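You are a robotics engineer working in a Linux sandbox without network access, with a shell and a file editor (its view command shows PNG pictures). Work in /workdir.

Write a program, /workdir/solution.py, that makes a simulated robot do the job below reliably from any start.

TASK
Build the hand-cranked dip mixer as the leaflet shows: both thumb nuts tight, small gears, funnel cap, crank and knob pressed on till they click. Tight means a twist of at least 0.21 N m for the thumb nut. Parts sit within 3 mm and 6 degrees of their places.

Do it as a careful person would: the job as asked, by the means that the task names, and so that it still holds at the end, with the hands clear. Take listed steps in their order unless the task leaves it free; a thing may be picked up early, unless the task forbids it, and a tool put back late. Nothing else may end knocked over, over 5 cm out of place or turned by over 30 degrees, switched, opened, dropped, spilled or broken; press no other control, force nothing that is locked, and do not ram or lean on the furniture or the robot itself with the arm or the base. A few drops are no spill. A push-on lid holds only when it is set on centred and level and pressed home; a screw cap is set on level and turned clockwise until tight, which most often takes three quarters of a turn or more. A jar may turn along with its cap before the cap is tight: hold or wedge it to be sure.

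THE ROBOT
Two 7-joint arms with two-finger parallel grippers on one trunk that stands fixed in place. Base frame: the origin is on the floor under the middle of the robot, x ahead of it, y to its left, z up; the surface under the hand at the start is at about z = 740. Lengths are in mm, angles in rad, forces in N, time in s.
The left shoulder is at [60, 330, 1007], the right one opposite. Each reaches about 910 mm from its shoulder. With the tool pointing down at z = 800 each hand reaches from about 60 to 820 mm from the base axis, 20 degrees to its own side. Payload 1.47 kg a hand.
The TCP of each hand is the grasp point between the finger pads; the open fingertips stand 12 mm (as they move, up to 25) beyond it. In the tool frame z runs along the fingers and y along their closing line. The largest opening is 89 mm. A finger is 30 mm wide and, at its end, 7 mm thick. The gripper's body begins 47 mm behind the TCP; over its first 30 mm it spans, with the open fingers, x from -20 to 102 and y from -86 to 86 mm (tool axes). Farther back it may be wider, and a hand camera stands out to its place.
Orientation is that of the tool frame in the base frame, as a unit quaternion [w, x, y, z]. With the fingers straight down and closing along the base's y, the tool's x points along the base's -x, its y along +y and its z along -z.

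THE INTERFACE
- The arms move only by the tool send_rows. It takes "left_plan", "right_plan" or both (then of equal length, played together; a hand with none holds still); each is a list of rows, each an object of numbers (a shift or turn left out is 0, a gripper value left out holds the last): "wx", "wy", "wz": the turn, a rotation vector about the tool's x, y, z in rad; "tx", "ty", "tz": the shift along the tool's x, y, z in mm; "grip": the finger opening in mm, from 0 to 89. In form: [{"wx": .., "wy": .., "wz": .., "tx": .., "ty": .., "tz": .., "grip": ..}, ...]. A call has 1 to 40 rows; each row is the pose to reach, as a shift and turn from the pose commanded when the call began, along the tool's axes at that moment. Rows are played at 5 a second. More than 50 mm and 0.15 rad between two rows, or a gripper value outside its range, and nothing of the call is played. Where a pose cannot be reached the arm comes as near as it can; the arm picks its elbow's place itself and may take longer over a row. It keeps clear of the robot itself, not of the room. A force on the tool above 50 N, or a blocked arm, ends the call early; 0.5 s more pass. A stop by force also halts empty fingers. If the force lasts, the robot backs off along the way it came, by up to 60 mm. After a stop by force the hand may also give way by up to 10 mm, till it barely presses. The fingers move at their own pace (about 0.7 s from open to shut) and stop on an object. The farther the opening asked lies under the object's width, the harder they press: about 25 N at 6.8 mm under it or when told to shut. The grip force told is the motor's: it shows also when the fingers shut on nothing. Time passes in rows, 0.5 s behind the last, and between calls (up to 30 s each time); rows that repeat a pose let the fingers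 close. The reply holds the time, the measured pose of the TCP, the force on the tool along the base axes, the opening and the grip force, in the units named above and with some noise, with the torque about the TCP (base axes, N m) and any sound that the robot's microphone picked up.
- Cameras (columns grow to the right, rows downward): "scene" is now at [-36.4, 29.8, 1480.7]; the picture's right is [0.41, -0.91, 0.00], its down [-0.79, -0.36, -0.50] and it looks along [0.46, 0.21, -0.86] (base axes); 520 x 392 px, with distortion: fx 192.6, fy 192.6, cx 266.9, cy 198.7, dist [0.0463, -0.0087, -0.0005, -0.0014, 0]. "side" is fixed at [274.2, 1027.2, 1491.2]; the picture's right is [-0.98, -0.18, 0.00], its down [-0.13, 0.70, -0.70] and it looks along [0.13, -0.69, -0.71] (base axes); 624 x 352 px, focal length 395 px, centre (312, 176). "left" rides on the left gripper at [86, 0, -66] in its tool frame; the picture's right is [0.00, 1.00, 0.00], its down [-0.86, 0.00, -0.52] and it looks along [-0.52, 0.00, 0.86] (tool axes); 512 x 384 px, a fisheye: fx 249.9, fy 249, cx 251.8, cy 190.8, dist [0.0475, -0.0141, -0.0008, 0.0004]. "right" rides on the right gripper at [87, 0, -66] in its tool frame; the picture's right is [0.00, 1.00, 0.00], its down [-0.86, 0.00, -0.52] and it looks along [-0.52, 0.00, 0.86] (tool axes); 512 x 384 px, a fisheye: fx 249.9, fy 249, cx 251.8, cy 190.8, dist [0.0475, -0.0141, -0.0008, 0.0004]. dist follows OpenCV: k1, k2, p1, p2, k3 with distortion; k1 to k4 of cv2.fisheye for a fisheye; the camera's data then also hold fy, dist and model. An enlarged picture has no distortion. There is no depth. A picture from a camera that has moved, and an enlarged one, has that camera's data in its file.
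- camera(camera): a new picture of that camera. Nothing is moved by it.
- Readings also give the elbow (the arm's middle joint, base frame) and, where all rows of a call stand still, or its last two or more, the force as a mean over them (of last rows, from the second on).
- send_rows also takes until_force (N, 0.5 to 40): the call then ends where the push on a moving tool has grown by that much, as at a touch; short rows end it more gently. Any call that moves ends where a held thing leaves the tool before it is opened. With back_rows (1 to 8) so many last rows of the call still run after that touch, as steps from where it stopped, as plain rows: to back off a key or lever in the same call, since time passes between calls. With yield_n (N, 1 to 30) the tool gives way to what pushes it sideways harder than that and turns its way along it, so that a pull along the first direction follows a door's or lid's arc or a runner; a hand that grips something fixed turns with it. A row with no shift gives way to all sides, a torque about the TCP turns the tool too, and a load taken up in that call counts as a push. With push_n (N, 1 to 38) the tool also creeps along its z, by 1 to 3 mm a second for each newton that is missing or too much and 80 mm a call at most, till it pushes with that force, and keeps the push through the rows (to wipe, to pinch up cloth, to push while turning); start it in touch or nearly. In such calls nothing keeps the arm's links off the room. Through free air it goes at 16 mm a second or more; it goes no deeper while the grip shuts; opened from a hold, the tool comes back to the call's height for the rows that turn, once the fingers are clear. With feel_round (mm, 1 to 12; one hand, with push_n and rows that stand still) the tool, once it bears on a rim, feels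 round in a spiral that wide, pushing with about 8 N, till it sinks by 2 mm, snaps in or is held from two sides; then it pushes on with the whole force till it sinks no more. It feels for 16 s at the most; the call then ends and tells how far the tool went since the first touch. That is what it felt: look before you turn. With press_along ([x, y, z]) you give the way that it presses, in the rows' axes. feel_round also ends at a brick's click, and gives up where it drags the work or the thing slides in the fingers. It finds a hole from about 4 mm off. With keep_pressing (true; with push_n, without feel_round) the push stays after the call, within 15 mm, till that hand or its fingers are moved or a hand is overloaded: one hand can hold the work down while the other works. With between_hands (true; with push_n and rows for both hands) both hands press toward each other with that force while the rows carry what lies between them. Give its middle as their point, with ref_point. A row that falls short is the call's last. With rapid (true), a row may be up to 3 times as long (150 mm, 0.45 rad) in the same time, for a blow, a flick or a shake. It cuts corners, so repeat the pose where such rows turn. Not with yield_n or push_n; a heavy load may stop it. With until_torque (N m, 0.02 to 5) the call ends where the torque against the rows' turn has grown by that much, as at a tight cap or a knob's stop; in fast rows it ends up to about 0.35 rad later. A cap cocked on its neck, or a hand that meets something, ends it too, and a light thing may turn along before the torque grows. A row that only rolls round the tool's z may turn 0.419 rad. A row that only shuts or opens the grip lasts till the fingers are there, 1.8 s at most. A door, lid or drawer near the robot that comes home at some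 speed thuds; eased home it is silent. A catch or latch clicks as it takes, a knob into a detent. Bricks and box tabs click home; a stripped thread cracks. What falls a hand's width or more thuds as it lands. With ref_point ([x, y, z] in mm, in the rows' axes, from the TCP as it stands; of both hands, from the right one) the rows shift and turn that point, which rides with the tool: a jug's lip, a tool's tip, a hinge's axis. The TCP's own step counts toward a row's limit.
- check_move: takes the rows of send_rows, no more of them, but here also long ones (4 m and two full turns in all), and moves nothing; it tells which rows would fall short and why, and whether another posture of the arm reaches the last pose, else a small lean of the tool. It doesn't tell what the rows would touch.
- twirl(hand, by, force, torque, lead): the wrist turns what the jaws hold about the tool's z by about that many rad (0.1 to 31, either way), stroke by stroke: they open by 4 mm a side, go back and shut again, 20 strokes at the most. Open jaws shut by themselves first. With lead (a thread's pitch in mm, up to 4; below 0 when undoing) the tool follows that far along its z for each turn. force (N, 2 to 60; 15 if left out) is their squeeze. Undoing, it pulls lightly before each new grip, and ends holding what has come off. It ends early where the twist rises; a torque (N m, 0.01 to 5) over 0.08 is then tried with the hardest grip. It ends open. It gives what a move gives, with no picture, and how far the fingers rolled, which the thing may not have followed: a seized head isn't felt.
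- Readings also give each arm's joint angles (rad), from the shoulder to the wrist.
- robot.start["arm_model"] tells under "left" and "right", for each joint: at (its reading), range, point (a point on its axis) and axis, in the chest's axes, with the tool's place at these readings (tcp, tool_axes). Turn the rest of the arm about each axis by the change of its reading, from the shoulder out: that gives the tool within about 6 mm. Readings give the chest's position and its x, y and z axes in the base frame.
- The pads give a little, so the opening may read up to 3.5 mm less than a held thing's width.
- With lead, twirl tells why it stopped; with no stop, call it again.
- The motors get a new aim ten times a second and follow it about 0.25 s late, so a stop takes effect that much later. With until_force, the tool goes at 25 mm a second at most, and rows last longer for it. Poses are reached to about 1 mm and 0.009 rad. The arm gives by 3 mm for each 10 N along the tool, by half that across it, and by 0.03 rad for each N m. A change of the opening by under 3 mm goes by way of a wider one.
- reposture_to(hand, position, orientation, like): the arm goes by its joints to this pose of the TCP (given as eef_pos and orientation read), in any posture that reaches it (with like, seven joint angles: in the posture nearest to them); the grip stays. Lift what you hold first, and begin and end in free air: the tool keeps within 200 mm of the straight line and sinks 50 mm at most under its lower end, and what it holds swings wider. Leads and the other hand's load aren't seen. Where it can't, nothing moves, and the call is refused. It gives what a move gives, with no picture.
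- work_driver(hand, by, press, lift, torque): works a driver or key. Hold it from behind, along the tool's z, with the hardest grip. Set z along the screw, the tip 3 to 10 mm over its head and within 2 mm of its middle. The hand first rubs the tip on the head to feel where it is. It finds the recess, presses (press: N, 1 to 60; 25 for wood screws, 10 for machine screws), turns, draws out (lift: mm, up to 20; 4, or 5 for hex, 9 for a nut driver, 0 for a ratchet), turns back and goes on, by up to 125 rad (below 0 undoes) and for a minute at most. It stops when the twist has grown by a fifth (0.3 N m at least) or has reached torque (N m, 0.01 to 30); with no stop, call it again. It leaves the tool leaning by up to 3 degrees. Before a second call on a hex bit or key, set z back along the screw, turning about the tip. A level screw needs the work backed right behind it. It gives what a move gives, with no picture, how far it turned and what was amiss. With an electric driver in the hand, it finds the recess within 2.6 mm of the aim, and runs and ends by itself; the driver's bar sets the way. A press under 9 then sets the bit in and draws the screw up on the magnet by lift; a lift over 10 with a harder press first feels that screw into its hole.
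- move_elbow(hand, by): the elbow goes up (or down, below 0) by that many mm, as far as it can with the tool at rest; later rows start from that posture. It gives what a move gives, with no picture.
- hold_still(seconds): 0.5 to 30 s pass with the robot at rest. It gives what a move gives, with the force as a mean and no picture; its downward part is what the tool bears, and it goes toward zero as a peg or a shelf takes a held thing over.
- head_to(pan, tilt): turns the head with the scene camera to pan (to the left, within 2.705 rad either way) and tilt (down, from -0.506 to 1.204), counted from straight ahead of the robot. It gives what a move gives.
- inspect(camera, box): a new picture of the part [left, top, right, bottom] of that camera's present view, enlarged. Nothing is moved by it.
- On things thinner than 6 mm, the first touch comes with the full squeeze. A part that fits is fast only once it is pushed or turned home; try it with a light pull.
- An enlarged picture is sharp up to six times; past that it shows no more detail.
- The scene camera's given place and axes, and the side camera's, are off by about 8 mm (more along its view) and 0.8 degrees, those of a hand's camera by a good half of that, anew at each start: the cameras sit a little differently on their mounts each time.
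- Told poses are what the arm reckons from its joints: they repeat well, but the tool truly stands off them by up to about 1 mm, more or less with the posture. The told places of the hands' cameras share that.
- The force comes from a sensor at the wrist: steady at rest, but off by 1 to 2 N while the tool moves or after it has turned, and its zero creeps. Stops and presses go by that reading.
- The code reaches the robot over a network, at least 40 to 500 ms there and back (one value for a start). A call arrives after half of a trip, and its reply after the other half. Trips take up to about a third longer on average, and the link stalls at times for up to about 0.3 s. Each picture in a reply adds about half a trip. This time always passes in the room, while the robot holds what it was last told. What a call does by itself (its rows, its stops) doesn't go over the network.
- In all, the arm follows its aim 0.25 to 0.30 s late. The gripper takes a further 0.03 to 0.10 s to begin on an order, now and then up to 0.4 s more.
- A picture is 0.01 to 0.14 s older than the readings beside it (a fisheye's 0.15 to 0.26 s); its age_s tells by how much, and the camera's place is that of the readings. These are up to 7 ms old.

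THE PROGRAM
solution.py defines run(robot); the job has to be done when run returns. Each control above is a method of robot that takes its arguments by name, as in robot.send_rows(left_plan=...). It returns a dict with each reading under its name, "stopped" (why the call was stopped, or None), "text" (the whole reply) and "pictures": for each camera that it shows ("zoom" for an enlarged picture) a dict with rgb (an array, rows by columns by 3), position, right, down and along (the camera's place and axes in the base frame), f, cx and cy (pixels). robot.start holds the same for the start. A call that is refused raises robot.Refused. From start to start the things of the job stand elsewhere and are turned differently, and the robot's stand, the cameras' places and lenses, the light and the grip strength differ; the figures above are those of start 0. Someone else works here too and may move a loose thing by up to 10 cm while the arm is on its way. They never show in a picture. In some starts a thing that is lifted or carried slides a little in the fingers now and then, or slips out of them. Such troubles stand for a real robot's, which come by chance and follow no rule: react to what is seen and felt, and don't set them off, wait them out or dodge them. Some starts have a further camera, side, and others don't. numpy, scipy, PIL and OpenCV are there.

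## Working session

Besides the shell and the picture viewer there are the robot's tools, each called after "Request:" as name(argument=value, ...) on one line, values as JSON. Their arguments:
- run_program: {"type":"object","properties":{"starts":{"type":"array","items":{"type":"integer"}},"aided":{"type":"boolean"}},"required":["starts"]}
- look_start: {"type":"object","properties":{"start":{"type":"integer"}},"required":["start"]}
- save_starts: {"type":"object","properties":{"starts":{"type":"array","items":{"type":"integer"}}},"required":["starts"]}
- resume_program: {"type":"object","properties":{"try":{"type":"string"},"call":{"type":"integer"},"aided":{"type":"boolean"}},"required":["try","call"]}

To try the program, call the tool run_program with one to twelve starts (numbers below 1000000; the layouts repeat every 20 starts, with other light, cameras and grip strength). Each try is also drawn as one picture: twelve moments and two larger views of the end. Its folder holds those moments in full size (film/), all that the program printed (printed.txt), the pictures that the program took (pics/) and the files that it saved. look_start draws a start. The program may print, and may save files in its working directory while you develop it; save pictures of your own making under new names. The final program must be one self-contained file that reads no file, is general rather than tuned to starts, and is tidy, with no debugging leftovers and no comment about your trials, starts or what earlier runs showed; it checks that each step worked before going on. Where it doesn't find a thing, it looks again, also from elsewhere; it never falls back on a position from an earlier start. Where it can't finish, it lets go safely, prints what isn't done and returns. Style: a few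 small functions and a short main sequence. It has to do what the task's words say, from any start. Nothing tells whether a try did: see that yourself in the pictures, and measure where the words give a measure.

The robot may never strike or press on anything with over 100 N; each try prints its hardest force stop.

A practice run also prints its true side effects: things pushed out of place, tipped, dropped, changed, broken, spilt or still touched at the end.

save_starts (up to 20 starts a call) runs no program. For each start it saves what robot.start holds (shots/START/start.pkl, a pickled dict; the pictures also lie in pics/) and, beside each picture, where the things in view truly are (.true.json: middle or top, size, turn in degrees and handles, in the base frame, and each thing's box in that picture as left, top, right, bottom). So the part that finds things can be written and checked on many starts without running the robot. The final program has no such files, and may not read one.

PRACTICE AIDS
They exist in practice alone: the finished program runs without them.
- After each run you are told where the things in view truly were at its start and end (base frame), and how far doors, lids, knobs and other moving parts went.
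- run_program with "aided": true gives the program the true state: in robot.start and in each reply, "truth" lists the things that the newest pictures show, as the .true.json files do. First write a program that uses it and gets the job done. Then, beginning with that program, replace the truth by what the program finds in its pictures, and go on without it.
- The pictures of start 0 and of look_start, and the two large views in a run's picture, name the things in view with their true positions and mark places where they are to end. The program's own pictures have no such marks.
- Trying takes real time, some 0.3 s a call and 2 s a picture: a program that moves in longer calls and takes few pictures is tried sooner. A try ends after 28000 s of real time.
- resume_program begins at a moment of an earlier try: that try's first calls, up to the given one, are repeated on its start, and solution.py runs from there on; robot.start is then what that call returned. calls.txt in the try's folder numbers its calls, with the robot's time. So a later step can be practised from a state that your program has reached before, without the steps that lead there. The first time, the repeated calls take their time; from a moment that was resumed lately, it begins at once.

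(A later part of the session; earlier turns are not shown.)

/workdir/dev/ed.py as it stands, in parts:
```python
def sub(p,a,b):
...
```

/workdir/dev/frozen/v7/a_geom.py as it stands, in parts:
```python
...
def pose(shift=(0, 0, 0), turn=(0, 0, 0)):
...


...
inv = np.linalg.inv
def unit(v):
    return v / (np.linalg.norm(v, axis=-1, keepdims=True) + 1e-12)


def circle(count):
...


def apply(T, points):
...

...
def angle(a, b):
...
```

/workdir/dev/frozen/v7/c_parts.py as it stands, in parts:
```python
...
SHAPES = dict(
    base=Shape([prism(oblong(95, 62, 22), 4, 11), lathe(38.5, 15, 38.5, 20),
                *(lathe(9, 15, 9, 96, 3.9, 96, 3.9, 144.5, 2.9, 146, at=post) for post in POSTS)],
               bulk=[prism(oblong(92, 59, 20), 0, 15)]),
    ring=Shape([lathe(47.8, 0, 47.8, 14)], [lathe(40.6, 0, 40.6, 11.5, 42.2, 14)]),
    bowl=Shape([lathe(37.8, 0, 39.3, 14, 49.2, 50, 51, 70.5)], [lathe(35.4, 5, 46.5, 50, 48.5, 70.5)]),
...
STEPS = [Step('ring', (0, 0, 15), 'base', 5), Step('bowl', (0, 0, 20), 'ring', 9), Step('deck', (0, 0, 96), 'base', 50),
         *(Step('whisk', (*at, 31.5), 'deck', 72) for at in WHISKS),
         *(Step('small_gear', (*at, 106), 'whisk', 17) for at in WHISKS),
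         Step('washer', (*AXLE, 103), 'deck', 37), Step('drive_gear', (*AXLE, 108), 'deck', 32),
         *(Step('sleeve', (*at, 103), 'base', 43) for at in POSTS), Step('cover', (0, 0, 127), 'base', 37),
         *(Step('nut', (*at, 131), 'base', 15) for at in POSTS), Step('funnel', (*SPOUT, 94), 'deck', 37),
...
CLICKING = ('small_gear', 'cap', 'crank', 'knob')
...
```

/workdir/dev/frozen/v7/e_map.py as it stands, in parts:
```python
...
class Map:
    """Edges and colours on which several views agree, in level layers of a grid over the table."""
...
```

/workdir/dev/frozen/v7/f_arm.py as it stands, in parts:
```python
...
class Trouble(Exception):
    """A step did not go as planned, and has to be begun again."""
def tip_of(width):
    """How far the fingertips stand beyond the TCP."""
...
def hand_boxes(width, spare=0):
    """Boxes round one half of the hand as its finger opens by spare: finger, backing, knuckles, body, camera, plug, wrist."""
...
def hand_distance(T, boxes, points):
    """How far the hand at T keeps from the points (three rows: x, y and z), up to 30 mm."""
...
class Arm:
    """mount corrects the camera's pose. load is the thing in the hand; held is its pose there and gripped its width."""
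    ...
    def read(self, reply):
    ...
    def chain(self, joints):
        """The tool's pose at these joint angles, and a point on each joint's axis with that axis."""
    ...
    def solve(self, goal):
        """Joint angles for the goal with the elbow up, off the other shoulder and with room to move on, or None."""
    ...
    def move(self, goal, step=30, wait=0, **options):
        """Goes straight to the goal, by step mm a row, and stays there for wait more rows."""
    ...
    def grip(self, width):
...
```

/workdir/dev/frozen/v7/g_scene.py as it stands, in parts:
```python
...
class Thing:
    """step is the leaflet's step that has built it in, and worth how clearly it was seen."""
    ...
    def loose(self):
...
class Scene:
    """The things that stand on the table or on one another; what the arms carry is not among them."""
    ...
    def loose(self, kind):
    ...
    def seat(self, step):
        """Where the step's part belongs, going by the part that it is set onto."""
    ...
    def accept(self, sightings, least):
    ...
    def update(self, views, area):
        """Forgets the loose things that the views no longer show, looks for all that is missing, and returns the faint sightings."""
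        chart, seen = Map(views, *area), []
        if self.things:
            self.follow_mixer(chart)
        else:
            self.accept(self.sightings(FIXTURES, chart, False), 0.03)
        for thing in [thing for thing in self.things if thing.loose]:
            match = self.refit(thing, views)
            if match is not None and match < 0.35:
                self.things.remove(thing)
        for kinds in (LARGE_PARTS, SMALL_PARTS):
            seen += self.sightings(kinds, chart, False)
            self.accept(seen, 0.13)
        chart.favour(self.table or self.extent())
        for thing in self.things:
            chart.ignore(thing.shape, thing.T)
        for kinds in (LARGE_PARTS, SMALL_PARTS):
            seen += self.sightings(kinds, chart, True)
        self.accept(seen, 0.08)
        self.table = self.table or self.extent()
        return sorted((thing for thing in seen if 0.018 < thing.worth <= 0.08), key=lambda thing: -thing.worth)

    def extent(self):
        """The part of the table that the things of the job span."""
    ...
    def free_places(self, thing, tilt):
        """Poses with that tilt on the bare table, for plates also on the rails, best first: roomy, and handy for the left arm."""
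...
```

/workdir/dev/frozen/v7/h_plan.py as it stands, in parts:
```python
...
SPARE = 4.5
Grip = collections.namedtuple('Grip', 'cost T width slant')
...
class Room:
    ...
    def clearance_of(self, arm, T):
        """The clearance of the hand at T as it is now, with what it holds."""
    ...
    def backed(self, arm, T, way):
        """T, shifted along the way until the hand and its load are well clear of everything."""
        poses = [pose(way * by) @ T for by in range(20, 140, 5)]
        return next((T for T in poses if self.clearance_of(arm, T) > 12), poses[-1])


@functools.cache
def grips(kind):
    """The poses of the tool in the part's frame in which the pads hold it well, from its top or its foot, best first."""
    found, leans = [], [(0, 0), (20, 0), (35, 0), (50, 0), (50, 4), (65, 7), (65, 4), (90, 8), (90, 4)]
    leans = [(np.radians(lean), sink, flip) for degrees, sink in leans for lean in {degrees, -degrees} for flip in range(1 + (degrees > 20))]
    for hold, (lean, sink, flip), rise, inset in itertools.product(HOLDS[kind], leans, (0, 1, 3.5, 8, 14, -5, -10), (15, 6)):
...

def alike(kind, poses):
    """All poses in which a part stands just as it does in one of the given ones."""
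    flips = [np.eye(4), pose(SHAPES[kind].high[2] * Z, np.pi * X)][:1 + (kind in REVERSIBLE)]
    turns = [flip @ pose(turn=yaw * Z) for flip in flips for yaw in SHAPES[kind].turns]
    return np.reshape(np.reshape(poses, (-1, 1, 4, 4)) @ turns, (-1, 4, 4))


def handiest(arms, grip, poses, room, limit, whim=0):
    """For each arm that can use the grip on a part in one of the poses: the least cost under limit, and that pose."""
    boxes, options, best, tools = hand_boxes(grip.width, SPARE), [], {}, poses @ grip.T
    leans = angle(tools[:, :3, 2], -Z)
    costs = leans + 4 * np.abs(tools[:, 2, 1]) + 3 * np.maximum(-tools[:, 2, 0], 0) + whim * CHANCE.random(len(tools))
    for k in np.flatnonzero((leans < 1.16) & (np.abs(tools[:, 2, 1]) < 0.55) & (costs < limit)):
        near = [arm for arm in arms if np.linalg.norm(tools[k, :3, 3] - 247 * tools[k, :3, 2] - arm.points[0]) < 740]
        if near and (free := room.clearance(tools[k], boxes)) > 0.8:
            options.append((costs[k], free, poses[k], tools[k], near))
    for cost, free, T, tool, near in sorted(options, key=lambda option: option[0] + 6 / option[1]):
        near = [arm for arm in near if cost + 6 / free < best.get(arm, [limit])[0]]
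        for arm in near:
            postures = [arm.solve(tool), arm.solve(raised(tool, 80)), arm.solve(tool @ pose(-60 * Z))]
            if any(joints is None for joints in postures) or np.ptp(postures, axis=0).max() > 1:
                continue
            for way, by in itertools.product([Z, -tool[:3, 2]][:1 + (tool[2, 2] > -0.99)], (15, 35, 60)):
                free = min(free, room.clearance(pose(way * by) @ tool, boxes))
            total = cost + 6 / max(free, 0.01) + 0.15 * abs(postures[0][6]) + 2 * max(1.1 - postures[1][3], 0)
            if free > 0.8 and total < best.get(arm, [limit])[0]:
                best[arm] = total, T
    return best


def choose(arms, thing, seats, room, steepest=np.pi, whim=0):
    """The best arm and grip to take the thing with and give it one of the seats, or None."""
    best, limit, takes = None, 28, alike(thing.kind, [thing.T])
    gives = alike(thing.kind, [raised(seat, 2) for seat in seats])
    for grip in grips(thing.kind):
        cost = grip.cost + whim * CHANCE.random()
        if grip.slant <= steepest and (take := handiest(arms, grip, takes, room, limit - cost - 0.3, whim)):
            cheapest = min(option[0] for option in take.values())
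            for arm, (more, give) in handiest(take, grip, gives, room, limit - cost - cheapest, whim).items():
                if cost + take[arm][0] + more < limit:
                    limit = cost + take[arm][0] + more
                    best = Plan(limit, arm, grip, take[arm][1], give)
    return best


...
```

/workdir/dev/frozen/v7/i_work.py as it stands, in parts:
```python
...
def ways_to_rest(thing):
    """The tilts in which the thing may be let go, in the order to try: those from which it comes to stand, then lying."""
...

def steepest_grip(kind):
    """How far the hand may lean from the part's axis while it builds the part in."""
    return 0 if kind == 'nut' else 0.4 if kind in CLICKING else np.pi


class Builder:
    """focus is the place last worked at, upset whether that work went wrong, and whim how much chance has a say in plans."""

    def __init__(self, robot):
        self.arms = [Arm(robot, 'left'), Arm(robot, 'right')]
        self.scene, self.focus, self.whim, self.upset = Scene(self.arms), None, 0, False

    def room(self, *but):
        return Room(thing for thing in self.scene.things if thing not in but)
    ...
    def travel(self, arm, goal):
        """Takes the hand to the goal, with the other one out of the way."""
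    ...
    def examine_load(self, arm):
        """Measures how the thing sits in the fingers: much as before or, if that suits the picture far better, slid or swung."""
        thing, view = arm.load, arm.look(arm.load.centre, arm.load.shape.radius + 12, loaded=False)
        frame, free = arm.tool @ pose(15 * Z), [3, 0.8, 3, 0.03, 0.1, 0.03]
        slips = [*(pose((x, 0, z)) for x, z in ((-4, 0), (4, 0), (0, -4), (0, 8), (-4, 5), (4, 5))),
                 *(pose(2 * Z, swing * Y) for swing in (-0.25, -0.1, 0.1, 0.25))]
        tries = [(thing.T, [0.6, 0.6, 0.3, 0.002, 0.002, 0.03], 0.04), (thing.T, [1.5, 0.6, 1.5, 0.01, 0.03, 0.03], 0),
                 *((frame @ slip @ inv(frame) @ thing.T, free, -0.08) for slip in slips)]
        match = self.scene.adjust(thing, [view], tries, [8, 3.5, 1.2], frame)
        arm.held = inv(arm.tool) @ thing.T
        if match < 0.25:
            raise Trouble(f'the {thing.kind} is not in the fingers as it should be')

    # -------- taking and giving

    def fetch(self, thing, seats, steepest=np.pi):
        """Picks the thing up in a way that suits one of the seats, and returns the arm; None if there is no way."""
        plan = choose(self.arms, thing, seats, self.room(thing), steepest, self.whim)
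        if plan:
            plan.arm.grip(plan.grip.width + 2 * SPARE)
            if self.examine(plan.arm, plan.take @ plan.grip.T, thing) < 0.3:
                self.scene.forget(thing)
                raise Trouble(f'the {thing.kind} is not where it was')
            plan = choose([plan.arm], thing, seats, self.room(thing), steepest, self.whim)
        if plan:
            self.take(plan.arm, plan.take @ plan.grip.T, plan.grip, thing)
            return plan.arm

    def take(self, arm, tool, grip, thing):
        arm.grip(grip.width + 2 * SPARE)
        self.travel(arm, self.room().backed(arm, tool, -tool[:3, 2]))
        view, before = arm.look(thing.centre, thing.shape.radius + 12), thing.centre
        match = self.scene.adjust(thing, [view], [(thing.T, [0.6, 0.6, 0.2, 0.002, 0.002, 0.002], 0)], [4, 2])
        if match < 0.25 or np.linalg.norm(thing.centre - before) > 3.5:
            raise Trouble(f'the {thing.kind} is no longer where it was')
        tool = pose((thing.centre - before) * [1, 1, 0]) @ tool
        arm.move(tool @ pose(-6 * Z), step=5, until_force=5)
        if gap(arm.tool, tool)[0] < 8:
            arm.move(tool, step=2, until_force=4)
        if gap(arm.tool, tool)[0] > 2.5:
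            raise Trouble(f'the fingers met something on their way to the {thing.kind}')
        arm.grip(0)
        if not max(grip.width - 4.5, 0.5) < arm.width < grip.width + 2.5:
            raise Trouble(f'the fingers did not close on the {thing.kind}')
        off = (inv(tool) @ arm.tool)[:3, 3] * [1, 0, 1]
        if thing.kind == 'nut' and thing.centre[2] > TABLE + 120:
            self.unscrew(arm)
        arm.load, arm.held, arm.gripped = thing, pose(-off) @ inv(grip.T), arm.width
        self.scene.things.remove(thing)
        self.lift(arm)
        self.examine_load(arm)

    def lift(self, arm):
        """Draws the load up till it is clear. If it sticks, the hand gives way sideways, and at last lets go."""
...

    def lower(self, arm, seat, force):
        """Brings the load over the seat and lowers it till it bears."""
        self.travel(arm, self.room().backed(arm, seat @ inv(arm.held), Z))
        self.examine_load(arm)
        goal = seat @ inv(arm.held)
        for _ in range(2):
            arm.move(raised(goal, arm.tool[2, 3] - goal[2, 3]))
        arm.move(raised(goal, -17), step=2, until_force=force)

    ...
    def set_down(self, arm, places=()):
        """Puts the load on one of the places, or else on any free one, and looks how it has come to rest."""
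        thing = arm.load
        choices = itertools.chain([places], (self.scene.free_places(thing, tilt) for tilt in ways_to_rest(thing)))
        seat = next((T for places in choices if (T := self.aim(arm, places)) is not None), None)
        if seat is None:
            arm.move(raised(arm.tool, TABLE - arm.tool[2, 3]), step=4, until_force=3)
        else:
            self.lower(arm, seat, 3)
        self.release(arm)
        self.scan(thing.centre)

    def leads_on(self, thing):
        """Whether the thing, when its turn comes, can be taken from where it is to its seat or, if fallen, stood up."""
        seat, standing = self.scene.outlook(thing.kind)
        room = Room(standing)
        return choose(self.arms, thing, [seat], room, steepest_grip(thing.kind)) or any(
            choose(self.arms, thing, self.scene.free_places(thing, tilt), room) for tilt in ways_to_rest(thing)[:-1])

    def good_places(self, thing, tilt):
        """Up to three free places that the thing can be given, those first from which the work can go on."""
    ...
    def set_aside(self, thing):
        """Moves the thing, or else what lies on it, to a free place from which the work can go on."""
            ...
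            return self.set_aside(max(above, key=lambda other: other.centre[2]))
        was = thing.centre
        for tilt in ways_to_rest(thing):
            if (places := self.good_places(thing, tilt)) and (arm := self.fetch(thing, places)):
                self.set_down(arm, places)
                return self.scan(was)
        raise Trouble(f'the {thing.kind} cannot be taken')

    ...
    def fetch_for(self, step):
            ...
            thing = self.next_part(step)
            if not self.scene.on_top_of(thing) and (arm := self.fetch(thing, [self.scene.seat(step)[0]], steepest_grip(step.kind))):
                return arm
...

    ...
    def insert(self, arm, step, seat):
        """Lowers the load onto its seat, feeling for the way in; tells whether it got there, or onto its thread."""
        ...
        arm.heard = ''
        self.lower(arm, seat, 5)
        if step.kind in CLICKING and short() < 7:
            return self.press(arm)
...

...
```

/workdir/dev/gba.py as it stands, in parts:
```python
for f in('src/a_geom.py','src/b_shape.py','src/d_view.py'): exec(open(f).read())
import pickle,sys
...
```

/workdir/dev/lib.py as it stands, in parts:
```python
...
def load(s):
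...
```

View /workdir/dev/o.png

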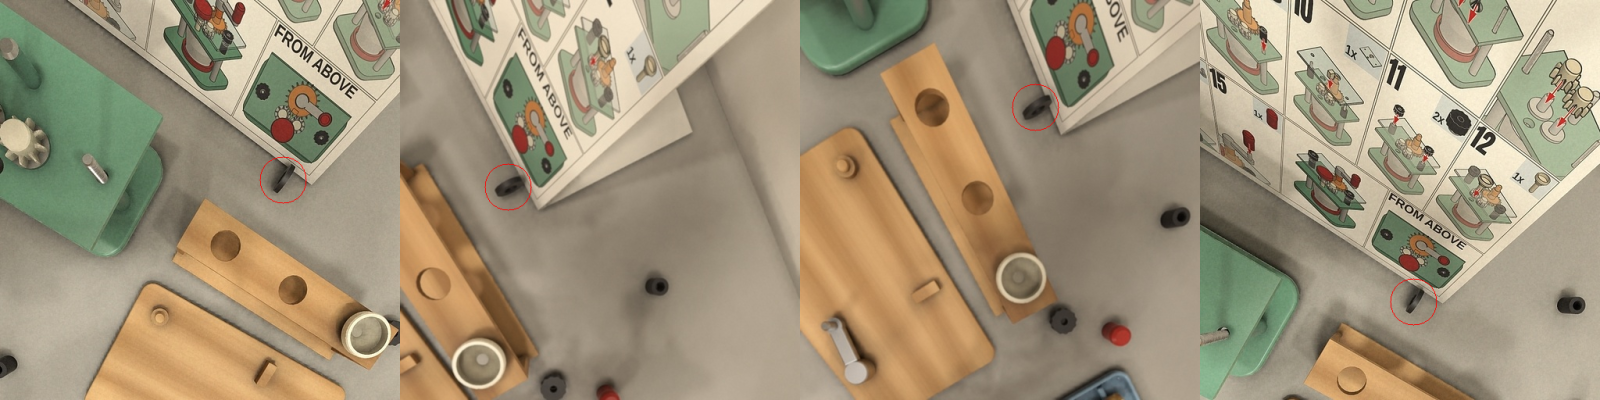

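```bash
cd /workdir; python3 - <<'E'
import sys;sys.path.insert(0,'/workdir/dev')
from ed import sub
G='src/g_scene.py';W='src/i_work.py';H='src/h_plan.py'
sub(H,'''def alike(kind, poses):''','''def fitting_grips(kind):
    """The grips with which the part can be built in."""
    return [grip for grip in grips(kind) if grip.slant <= steepest_grip(kind)]


def steepest_grip(kind):
    """How far the hand may lean from the part's axis while it builds the part in."""
    return 0 if kind == 'nut' else 0.4 if kind in CLICKING else np.pi


@functools.cache
def pinches(kind):
    """Makeshift grips, good only for moving the part: wherever the pads would close squarely on some bit of it."""
    shape, found = SHAPES[kind], []
    ways = [(np.zeros(3), circle(16)), (np.pi / 2 * X, [0] if shape.round else circle(16)), (np.pi / 2 * Z, [] if shape.round else circle(16))]
    for R in (pose(turn=closing) @ pose(turn=turn * Y) for closing, turns in ways for turn in turns):
        local = apply(inv(R), shape.skin)
        for x, depth in itertools.product(np.arange(local[:, 0].min() - 9, local[:, 0].max() + 9, 6), (5, 8, 12, 17, 23, 30)):
            tip = local[np.abs(local[:, 0] - x) < 15, 2].min(initial=1e3) + depth
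            least, most = (local[(np.abs(local[:, 0] - x) < 15 + error) & (local[:, 2] < tip + error)] for error in (-2, 2))
            if len(least) < 10 or not 3 < (width := np.ptp(most[:, 1])) < min(np.ptp(least[:, 1]) + 1, 78):
                continue
            sides = [least[np.abs(least[:, 1] - y) < 1.2, ::2] for y in (least[:, 1].min(), least[:, 1].max())]
            facing = sides[1][cKDTree(sides[0]).query(sides[1])[0] < 2.5]
            T = R @ pose((x, most[:, 1].min() + width / 2, tip - tip_of(width)))
            if len(facing) > 2 and hand_distance(T, hand_boxes(width + 2, SPARE), shape.skin.T) > 0:
                lever = np.linalg.norm(facing.mean(0) - apply(inv(R), shape.centre)[::2])
                found.append(Grip(lever / 15 + 12 / len(facing) + 8 / (tip - facing[:, 1].min()), T, width + 0.5, np.inf))
    return sorted(found, key=lambda grip: grip.cost)


def alike(kind, poses):''')
sub(H,'''            for way, by in itertools.product([Z, -tool[:3, 2]][:1 + (tool[2, 2] > -0.99)], (15, 35, 60)):
''','''            for way, by in itertools.product([-tool[:3, 2], Z][:1 + (tool[2, 2] > -0.99 and grip.slant < np.inf)], (15, 35, 60)):
''')
sub(H,'''def choose(arms, thing, seats, room, steepest=np.pi, whim=0):
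    """The best arm and grip to take the thing with and give it one of the seats, or None."""''','''def choose(arms, thing, seats, room, repertoire=grips, whim=0):
    """The best arm and grip of the repertoire to take the thing with and give it one of the seats, or None."""''')
sub(H,"    for grip in grips(thing.kind):\n        cost","    for grip in repertoire(thing.kind):\n        cost")
sub(H,"        if grip.slant <= steepest and (take := handiest(arms, grip, takes, room, limit - cost - 0.3, whim)):","        if take := handiest(arms, grip, takes, room, limit - cost - 0.3, whim):")
sub(H,'''        return next((T for T in poses if self.clearance_of(arm, T) > 12), poses[-1])
''','''        return next((T for T in poses if self.clearance_of(arm, T) > 12), poses[-1])

    def way_out(self, arm):
        """The pose, some way off, on the way to which the hand and its load get clear most steadily."""
        ways = [Z, -arm.tool[:3, 2], *(unit([np.cos(yaw), np.sin(yaw), rise]) for yaw in circle(12) for rise in (0.3, 1))]
        ease = lambda way: min(self.clearance_of(arm, pose(way * by) @ arm.tool) / min(by, 50) for by in range(10, 81, 7))
        return pose(80 * max((way for way in ways if arm.solve(pose(80 * way) @ arm.tool) is not None), key=ease, default=Z)) @ arm.tool
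''')
sub('src/a_geom.py',"    return v / (np.linalg.norm(v, axis=-1, keepdims=True) + 1e-12)","    return np.divide(v, np.linalg.norm(v, axis=-1, keepdims=True) + 1e-12)")
sub(W,'''def steepest_grip(kind):
    """How far the hand may lean from the part's axis while it builds the part in."""
    return 0 if kind == 'nut' else 0.4 if kind in CLICKING else np.pi


''','')
sub(W,'''        """Measures how the thing sits in the fingers: much as before or, if that suits the picture far better, slid or swung."""''',
'''        """Measures how the load sits in the fingers: much as before or, if that suits far better, slid or swung. Tells if it saw it."""''')
sub(W,'''        arm.held = inv(arm.tool) @ thing.T
        if match < 0.25:
            raise Trouble(f'the {thing.kind} is not in the fingers as it should be')
''','''        if match > 0.25:
            arm.held = inv(arm.tool) @ thing.T
        thing.T = arm.tool @ arm.held
        return match > 0.25
''')
sub(W,"    def fetch(self, thing, seats, steepest=np.pi):","    def fetch(self, thing, seats, repertoire):")
sub(W,"self.room(thing), steepest, self.whim)","self.room(thing), repertoire, self.whim)")
sub(W,"self.room(thing), steepest, self.whim)","self.room(thing), repertoire, self.whim)")
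sub(W,"max(grip.width - 4.5, 0.5) < arm.width","max(0.75 * grip.width - 2, 0.5) < arm.width")
sub(W,'''        self.lift(arm)
        self.examine_load(arm)
''','''        if grip.slant == np.inf:
            arm.move(self.room().way_out(arm), step=6, until_force=8)
        self.lift(arm)
        if not self.examine_load(arm):
            raise Trouble(f'the {thing.kind} is not in the fingers as it should be')
''')
sub(W,'''    def lower(self, arm, seat, force):
        """Brings the load over the seat and lowers it till it bears."""
        self.travel(arm, self.room().backed(arm, seat @ inv(arm.held), Z))
        self.examine_load(arm)
        goal''','''    def bring_over(self, arm, seat):
        """Carries the load to just above the seat; tells whether it is still seen in the fingers."""
        self.travel(arm, self.room().backed(arm, seat @ inv(arm.held), Z))
        return self.examine_load(arm)

    def lower(self, arm, seat, force):
        """Lowers the load onto the seat till it bears."""
        goal''')
sub(W,"            self.lower(arm, seat, 3)\n","            self.bring_over(arm, seat)\n            self.lower(arm, seat, 3)\n")
sub(W,"        self.lower(arm, seat, 5)\n","""        if not self.bring_over(arm, seat):
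            raise Trouble(f'the {step.kind} is not in the fingers as it should be')
        self.lower(arm, seat, 5)
""")
sub(W,"for tilt in ways_to_rest(thing)))\n        seat = next","for tilt in any_way_to_rest(thing)))\n        seat = next")
sub(W,'''class Builder:''','''def any_way_to_rest(thing):
    return [*ways_to_rest(thing), angle(thing.T[:3, 2], Z)]


class Builder:''')
sub(W,"room, steepest_grip(thing.kind)) or any(","room, fitting_grips) or any(")
sub(W,'''        was = thing.centre
        for tilt in ways_to_rest(thing):
            if (places := self.good_places(thing, tilt)) and (arm := self.fetch(thing, places)):
''','''        was = thing.centre
        for places, repertoire in itertools.chain(((self.good_places(thing, tilt), grips) for tilt in ways_to_rest(thing)),
                                                  ((self.scene.free_places(thing, tilt), pinches) for tilt in any_way_to_rest(thing))):
            if places and (arm := self.fetch(thing, places, repertoire)):
''')
sub(W,"[self.scene.seat(step)[0]], steepest_grip(step.kind))","[self.scene.seat(step)[0]], fitting_grips)")
sub(G,'''        self.accept(seen, 0.08)
        self.table = self.table or self.extent()
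        return sorted((thing for thing in seen if 0.018 < thing.worth <= 0.08), key=lambda thing: -thing.worth)
''','''        self.accept(seen, sure)
        self.table = self.table or self.extent()
        return sorted((thing for thing in seen if 0.018 < thing.worth <= sure), key=lambda thing: -thing.worth)
''')
sub(G,"        chart, seen = Map(views, *area), []\n","        chart, seen, sure = Map(views, *area), [], 0.25 if self.table else 0.08\n")
sub(G,"self.accept(seen, 0.13)","self.accept(seen, max(sure, 0.13))")
E
cat > dev/t_pinch.py <<'E'
# python3 dev/t_pinch.py RUN:STATEFILE:kind
exec(open('/workdir/dev/lib.py').read())
def builder(f):
    s=pickle.load(open(f,'rb'));b=Builder.__new__(Builder);b.arms=[];b.scene=Scene(b.arms);b.whim=0
    for d in s['arms']:
        a=Arm.__new__(Arm);a.__dict__.update(d);a.load=None;b.arms.append(a)
    for k,T,n in s['things']:
        t=Thing(k,T);t.step=None if n is None else STEPS[n];b.scene.things.append(t)
    b.scene.table=Delaunay(s['table']);return b
def rescue(b,th,verbose=True):
    for tilt in any_way_to_rest(th):
        t=time.time();p=choose(b.arms,th,b.scene.free_places(th,tilt),b.room(th),pinches)
        if verbose: print('  tilt %.0f'%np.degrees(tilt),'%.1fs'%(time.time()-t),p and f'{p.arm.side} cost {p.cost:.1f} own {p.grip.cost:.1f} w {p.grip.width:.1f} tool z {(p.take@p.grip.T)[:3,2]} at {(p.take@p.grip.T)[:3,3]}')
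        if p:
            a=p.arm;a.tool=p.take@p.grip.T;a.load=th;a.held=inv(p.grip.T);a.width=p.grip.width;R=b.room(th);g=R.way_out(a);w=unit(g[:3,3]-a.tool[:3,3])
            if verbose: print('   way',w,np.array([R.clearance_of(a,pose(w*by)@a.tool) for by in range(0,81,10)]))
            a.load=None;return p
if __name__=='__main__':
  for a in sys.argv[1:]:
    run,st,kind,*at=a.split(':');b=builder(glob.glob(f'/workdir/runs/{run}*/state{st}*.pkl')[0]);th=b.scene.loose(kind)[0]
    if at: th.T=pose(list(map(float,at)))
    t=time.time();n=len(pinches(kind));print(a,th.centre,n,'pinches %.1fs'%(time.time()-t));rescue(b,th)
E
export OMP_NUM_THREADS=1 OPENBLAS_NUM_THREADS=1; ls runs/020_start106/state17* runs/020_start117/state07* runs/020_start113/state07* | sed 's/.*state//' | tr '\n' ' '; python3 dev/t_pinch.py 021_start125:16_937:crank 021_start128:07_734:washer 020_start106:17_1291:knob 020_start117:07_741:washer 020_start113:07_519:washer:460:53:755
```

```text
17_1210.pkl 17_1249.pkl 17_1276.pkl 17_1291.pkl 17_1306.pkl 17_1321.pkl 17_1336.pkl 17_1351.pkl 17_1366.pkl 17_1381.pkl 07_438.pkl 07_478.pkl 07_504.pkl 07_519.pkl 07_534.pkl 07_549.pkl 07_564.pkl 07_579.pkl 07_594.pkl 07_609.pkl 07_662.pkl 07_710.pkl 07_741.pkl 07_756.pkl 07_771.pkl 07_786.pkl 07_801.pkl 07_816.pkl 07_831.pkl 021_start125:16_937:crank [484.11  73.97 764.45] 1931 pinches 1.1s
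  tilt 12 2.8s None
  tilt 25 3.0s None
  tilt 90 2.9s None
  tilt 90 2.1s None
021_start128:07_734:washer [627.65   8.75 754.73] 370 pinches 0.1s
  tilt 28 2.3s None
  tilt 57 5.7s left cost 6.0 own 1.6 w 5.5 tool z [-0.   -0.02 -1.  ] at [621.04   9.64 782.06]
   way [0. 0. 1.] [ 0.39  8.31 13.28 18.4  23.37 28.28 30.   30.   30.  ]
020_start106:17_1291:knob [690.41 -77.61 752.72] 433 pinches 0.1s
  tilt 12 1.8s None
  tilt 24 1.9s None
  tilt 90 2.1s right cost 4.4 own 1.9 w 33.0 tool z [ 0.27  0.05 -0.96] at [676.1  -82.28 774.21]
   way [0. 0. 1.] [ 0.63  5.67 10.78 15.59 20.57 25.52 30.   30.   30.  ]
020_start117:07_741:washer [493.59  59.53 744.27] 370 pinches 0.0s
  tilt 0 1.4s left cost 12.2 own 4.6 w 29.5 tool z [ 0.04  0.78 -0.63] at [492.39  53.02 768.51]
   way [-0.61 -0.35  0.71] [-0.    5.25  5.61 11.52 18.45 25.51 30.   30.   30.  ]
020_start113:07_519:washer:460:53:755 [460.   53.  757.6] 370 pinches 0.0s
  tilt 0 2.6s None
  tilt 0 3.8s None
```

```bash
cd /workdir; wc -l src/*.py; cat dev/build.sh; cat dev/t_pinch.py; cat src/h_plan.py
```

```text
   65 src/a_geom.py
  116 src/b_shape.py
   70 src/c_parts.py
  131 src/d_view.py
  136 src/e_map.py
  145 src/f_arm.py
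  276 src/g_scene.py
  183 src/h_plan.py
  440 src/i_work.py
 1562 total
#!/bin/bash
# usage: dev/build.sh [extra dev files appended]
cd /workdir; cat src/*.py "$@" > solution.py; python3 -m py_compile solution.py && wc -l solution.py
# python3 dev/t_pinch.py RUN:STATEFILE:kind
exec(open('/workdir/dev/lib.py').read())
def builder(f):
    s=pickle.load(open(f,'rb'));b=Builder.__new__(Builder);b.arms=[];b.scene=Scene(b.arms);b.whim=0
    for d in s['arms']:
        a=Arm.__new__(Arm);a.__dict__.update(d);a.load=None;b.arms.append(a)
    for k,T,n in s['things']:
        t=Thing(k,T);t.step=None if n is None else STEPS[n];b.scene.things.append(t)
    b.scene.table=Delaunay(s['table']);return b
def rescue(b,th,verbose=True):
    for tilt in any_way_to_rest(th):
        t=time.time();p=choose(b.arms,th,b.scene.free_places(th,tilt),b.room(th),pinches)
        if verbose: print('  tilt %.0f'%np.degrees(tilt),'%.1fs'%(time.time()-t),p and f'{p.arm.side} cost {p.cost:.1f} own {p.grip.cost:.1f} w {p.grip.width:.1f} tool z {(p.take@p.grip.T)[:3,2]} at {(p.take@p.grip.T)[:3,3]}')
        if p:
            a=p.arm;a.tool=p.take@p.grip.T;a.load=th;a.held=inv(p.grip.T);a.width=p.grip.width;R=b.room(th);g=R.way_out(a);w=unit(g[:3,3]-a.tool[:3,3])
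            if verbose: print('   way',w,np.array([R.clearance_of(a,pose(w*by)@a.tool) for by in range(0,81,10)]))
            a.load=None;return p
if __name__=='__main__':
  for a in sys.argv[1:]:
    run,st,kind,*at=a.split(':');b=builder(glob.glob(f'/workdir/runs/{run}*/state{st}*.pkl')[0]);th=b.scene.loose(kind)[0]
    if at: th.T=pose(list(map(float,at)))
    t=time.time();n=len(pinches(kind));print(a,th.centre,n,'pinches %.1fs'%(time.time()-t));rescue(b,th)


# ---------------------------------------------------------------- grips and ways

SPARE = 4.5
Grip = collections.namedtuple('Grip', 'cost T width slant')
Plan = collections.namedtuple('Plan', 'cost arm grip take give')


class Room:
    """The table and the things that a hand and its load have to keep clear of."""

    def __init__(self, things):
        points = np.vstack([np.zeros(3), *(thing.points for thing in things)])
        self.points, self.tree = np.array(points[np.argsort(points[:, 2])].T, np.float32, order='C'), cKDTree(points)

    def clearance(self, T, boxes, load=()):
        lowest = T[2, 3] + (boxes * [T[2, 0], -abs(T[2, 1]), T[2, 2]]).min(1).sum(1).min()
        free = lowest - TABLE + 2
        if free > 0:
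            free = min(free, hand_distance(T, boxes, self.points[:, self.points[2].searchsorted(np.float32(lowest - 30)):]))
        if len(load):
            load = apply(T, load)
            free = min(free, self.tree.query(load, distance_upper_bound=30)[0].min(), load[:, 2].min() - TABLE)
        return free

    def clearance_of(self, arm, T):
        """The clearance of the hand at T as it is now, with what it holds."""
        load = apply(arm.held, arm.load.shape.sparse) if arm.load else ()
        return self.clearance(T, hand_boxes(arm.width), load)

    def backed(self, arm, T, way):
        """T, shifted along the way until the hand and its load are well clear of everything."""
        poses = [pose(way * by) @ T for by in range(20, 140, 5)]
        return next((T for T in poses if self.clearance_of(arm, T) > 12), poses[-1])

    def way_out(self, arm):
        """The pose, some way off, on the way to which the hand and its load get clear most steadily."""
        ways = [Z, -arm.tool[:3, 2], *(unit([np.cos(yaw), np.sin(yaw), rise]) for yaw in circle(12) for rise in (0.3, 1))]
        ease = lambda way: min(self.clearance_of(arm, pose(way * by) @ arm.tool) / min(by, 50) for by in range(10, 81, 7))
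        return pose(80 * max((way for way in ways if arm.solve(pose(80 * way) @ arm.tool) is not None), key=ease, default=Z)) @ arm.tool


@functools.cache
def grips(kind):
    """The poses of the tool in the part's frame in which the pads hold it well, from its top or its foot, best first."""
    found, leans = [], [(0, 0), (20, 0), (35, 0), (50, 0), (50, 4), (65, 7), (65, 4), (90, 8), (90, 4)]
    leans = [(np.radians(lean), sink, flip) for degrees, sink in leans for lean in {degrees, -degrees} for flip in range(1 + (degrees > 20))]
    for hold, (lean, sink, flip), rise, inset in itertools.product(HOLDS[kind], leans, (0, 1, 3.5, 8, 14, -5, -10), (15, 6)):
        height, tip, slant = hold.low + rise + inset * abs(np.sin(lean)), tip_of(hold.width), abs(flip * np.pi - abs(lean))
        on_pad = pose(turn=lean * Y) @ pose((np.sign(lean) * (15 - inset), 0, sink - tip))
        line = apply(inv(on_pad), np.outer(height - np.arange(hold.low, hold.high, 0.25), Z))
        depths = tip - line[(np.abs(line[:, 0]) < 15) & (line[:, 2] < tip - 0.3), 2]
        for spin in hold.spins if len(depths) > 11 and (lean or inset == 15) and (rise >= 0 or abs(lean) > 0.8) else ():
            T = pose((*hold.at, hold.low + hold.high - height if flip else height), hold.lean * X) @ pose(turn=spin * Z)
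            T = T @ pose(turn=flip * np.pi * Y) @ DOWN @ on_pad
            cost = 3 * slant + (lean < 0) + (inset < 15) + 40 / len(depths) + 0.4 * max(8 - depths.max(), 0) + abs(np.sin(2 * spin))
            if all(hand_distance(T @ pose(-back * Z), hand_boxes(hold.width + 2, SPARE), SHAPES[kind].skin.T) > 0 for back in (0, 15)):
                found.append(Grip(cost + hold.cost + (rise < 0) + 4 * (len(depths) < 18), T, hold.width, slant))
    return sorted(found, key=lambda grip: grip.cost)


def fitting_grips(kind):
    """The grips with which the part can be built in."""
    return [grip for grip in grips(kind) if grip.slant <= steepest_grip(kind)]


def steepest_grip(kind):
    """How far the hand may lean from the part's axis while it builds the part in."""
    return 0 if kind == 'nut' else 0.4 if kind in CLICKING else np.pi


@functools.cache
def pinches(kind):
    """Makeshift grips, good only for moving the part: wherever the pads would close squarely on some bit of it."""
    shape, found = SHAPES[kind], []
    ways = [(np.zeros(3), circle(16)), (np.pi / 2 * X, [0] if shape.round else circle(16)), (np.pi / 2 * Z, [] if shape.round else circle(16))]
    for R in (pose(turn=closing) @ pose(turn=turn * Y) for closing, turns in ways for turn in turns):
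        local = apply(inv(R), shape.skin)
        for x, depth in itertools.product(np.arange(local[:, 0].min() - 9, local[:, 0].max() + 9, 6), (5, 8, 12, 17, 23, 30)):
            tip = local[np.abs(local[:, 0] - x) < 15, 2].min(initial=1e3) + depth
            least, most = (local[(np.abs(local[:, 0] - x) < 15 + error) & (local[:, 2] < tip + error)] for error in (-2, 2))
            if len(least) < 10 or not 3 < (width := np.ptp(most[:, 1])) < min(np.ptp(least[:, 1]) + 1, 78):
                continue
            sides = [least[np.abs(least[:, 1] - y) < 1.2, ::2] for y in (least[:, 1].min(), least[:, 1].max())]
            facing = sides[1][cKDTree(sides[0]).query(sides[1])[0] < 2.5]
            T = R @ pose((x, most[:, 1].min() + width / 2, tip - tip_of(width)))
            if len(facing) > 2 and hand_distance(T, hand_boxes(width + 2, SPARE), shape.skin.T) > 0:
                lever = np.linalg.norm(facing.mean(0) - apply(inv(R), shape.centre)[::2])
                found.append(Grip(lever / 15 + 12 / len(facing) + 8 / (tip - facing[:, 1].min()), T, width + 0.5, np.inf))
    return sorted(found, key=lambda grip: grip.cost)


def alike(kind, poses):
    """All poses in which a part stands just as it does in one of the given ones."""
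    flips = [np.eye(4), pose(SHAPES[kind].high[2] * Z, np.pi * X)][:1 + (kind in REVERSIBLE)]
    turns = [flip @ pose(turn=yaw * Z) for flip in flips for yaw in SHAPES[kind].turns]
    return np.reshape(np.reshape(poses, (-1, 1, 4, 4)) @ turns, (-1, 4, 4))


def handiest(arms, grip, poses, room, limit, whim=0):
    """For each arm that can use the grip on a part in one of the poses: the least cost under limit, and that pose."""
    boxes, options, best, tools = hand_boxes(grip.width, SPARE), [], {}, poses @ grip.T
    leans = angle(tools[:, :3, 2], -Z)
    costs = leans + 4 * np.abs(tools[:, 2, 1]) + 3 * np.maximum(-tools[:, 2, 0], 0) + whim * CHANCE.random(len(tools))
    for k in np.flatnonzero((leans < 1.16) & (np.abs(tools[:, 2, 1]) < 0.55) & (costs < limit)):
        near = [arm for arm in arms if np.linalg.norm(tools[k, :3, 3] - 247 * tools[k, :3, 2] - arm.points[0]) < 740]
        if near and (free := room.clearance(tools[k], boxes)) > 0.8:
            options.append((costs[k], free, poses[k], tools[k], near))
    for cost, free, T, tool, near in sorted(options, key=lambda option: option[0] + 6 / option[1]):
        near = [arm for arm in near if cost + 6 / free < best.get(arm, [limit])[0]]
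        for arm in near:
            postures = [arm.solve(tool), arm.solve(raised(tool, 80)), arm.solve(tool @ pose(-60 * Z))]
            if any(joints is None for joints in postures) or np.ptp(postures, axis=0).max() > 1:
                continue
            for way, by in itertools.product([-tool[:3, 2], Z][:1 + (tool[2, 2] > -0.99 and grip.slant < np.inf)], (15, 35, 60)):
                free = min(free, room.clearance(pose(way * by) @ tool, boxes))
            total = cost + 6 / max(free, 0.01) + 0.15 * abs(postures[0][6]) + 2 * max(1.1 - postures[1][3], 0)
            if free > 0.8 and total < best.get(arm, [limit])[0]:
                best[arm] = total, T
    return best


def choose(arms, thing, seats, room, repertoire=grips, whim=0):
    """The best arm and grip of the repertoire to take the thing with and give it one of the seats, or None."""
    best, limit, takes = None, 28, alike(thing.kind, [thing.T])
    gives = alike(thing.kind, [raised(seat, 2) for seat in seats])
    for grip in repertoire(thing.kind):
        cost = grip.cost + whim * CHANCE.random()
        if take := handiest(arms, grip, takes, room, limit - cost - 0.3, whim):
            cheapest = min(option[0] for option in take.values())
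            for arm, (more, give) in handiest(take, grip, gives, room, limit - cost - cheapest, whim).items():
                if cost + take[arm][0] + more < limit:
                    limit = cost + take[arm][0] + more
                    best = Plan(limit, arm, grip, take[arm][1], give)
    return best


def route(arm, goal, room):
    """Postures that lead the hand to the goal by the joints, as low as is clear."""
    def lifted(T, level, pull):
        inward = unit((arm.points[0] - T[:3, 3]) * [1, 1, 0])
        options = (arm.solve(pose(inward * (pull + more) + (level - T[2, 3]) * Z) @ T) for more in (0, 30, -30, 60, 100, 150, 220))
        return list(itertools.islice((joints for joints in options if joints is not None), int(T[2, 3] < level - 15)))

    def ease(stops):
        """The least share that the route keeps of the clearance it should have."""
        poses = [arm.chain(joints)[0] for a, b in zip(stops, stops[1:])
                 for joints in np.linspace(a, b, 3 + int(np.abs((b - a) * [24, 24, 24, 24, 12, 12, 5]).max()))]
        away = lambda T: min(np.dot(gap(T, end), [1, 100]) for end in (arm.tool, goal))
        return min(room.clearance_of(arm, T) / min(22, 6 + away(T) / 5) for T in poses[1:])

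    end, routes = arm.solve(goal), []
    if end is None:
        raise Trouble('out of reach')
    for pull, level in itertools.product((0, 100), (0, 860, 900, 950, 1000, 1050, 1100, 1170)[2 * (gap(arm.tool, goal)[0] > 220):]):
        stops = [arm.joints, *lifted(arm.tool, level, pull), *lifted(goal, level, pull), end]
        routes.append((ease(stops), stops))
        if routes[-1][0] > 1:
            break
    best, stops = max(routes, key=lambda option: option[0])
    if best < 0.3:
        raise Trouble('no clear way')
    return [joints for a, b in zip(stops, stops[1:]) for joints in np.linspace(a, b, 2 + int(np.abs(b - a)[:6].max()))[1:]]


def viewpoints(arm, tool, points, blockers, room, whim):
    """Two poses round the tool's from which the hand's camera sees the points well."""
    options, middle = [], points.mean(0)
    for back, side, away, rise in itertools.product((-50, 0, 50), (-130, -80, -40, 40, 80, 130), (50, 90), (0, 50, 100)):
        T = raised(tool @ pose((back, side, -away)), rise)
        eye = apply(T, CAMERA)
        seen = unit(points - eye) @ T[:3, :3] @ SIGHT > 0.72
        seen[seen] = unhidden(points[seen], eye, arm.riders(T) + blockers)
        worth = (seen.mean() + 0.01) / np.linalg.norm(eye - middle) ** 0.7 / (1 + (angle(eye - middle, Z) - 0.6) ** 2)
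        options.append((worth * (1 + whim * CHANCE.random()), T, eye - middle))
    chosen = []
    for _, T, ray in sorted(options, key=lambda option: -option[0]):
        if all(angle(ray, other) > 0.4 for _, other in chosen) and room.clearance_of(arm, T) > 15 and arm.solve(T) is not None:
            chosen.append((T, ray))
            if len(chosen) == 2:
                return sorted((T for T, _ in chosen), key=lambda T: gap(T, arm.tool)[0])
    raise Trouble('no place to look from')
```

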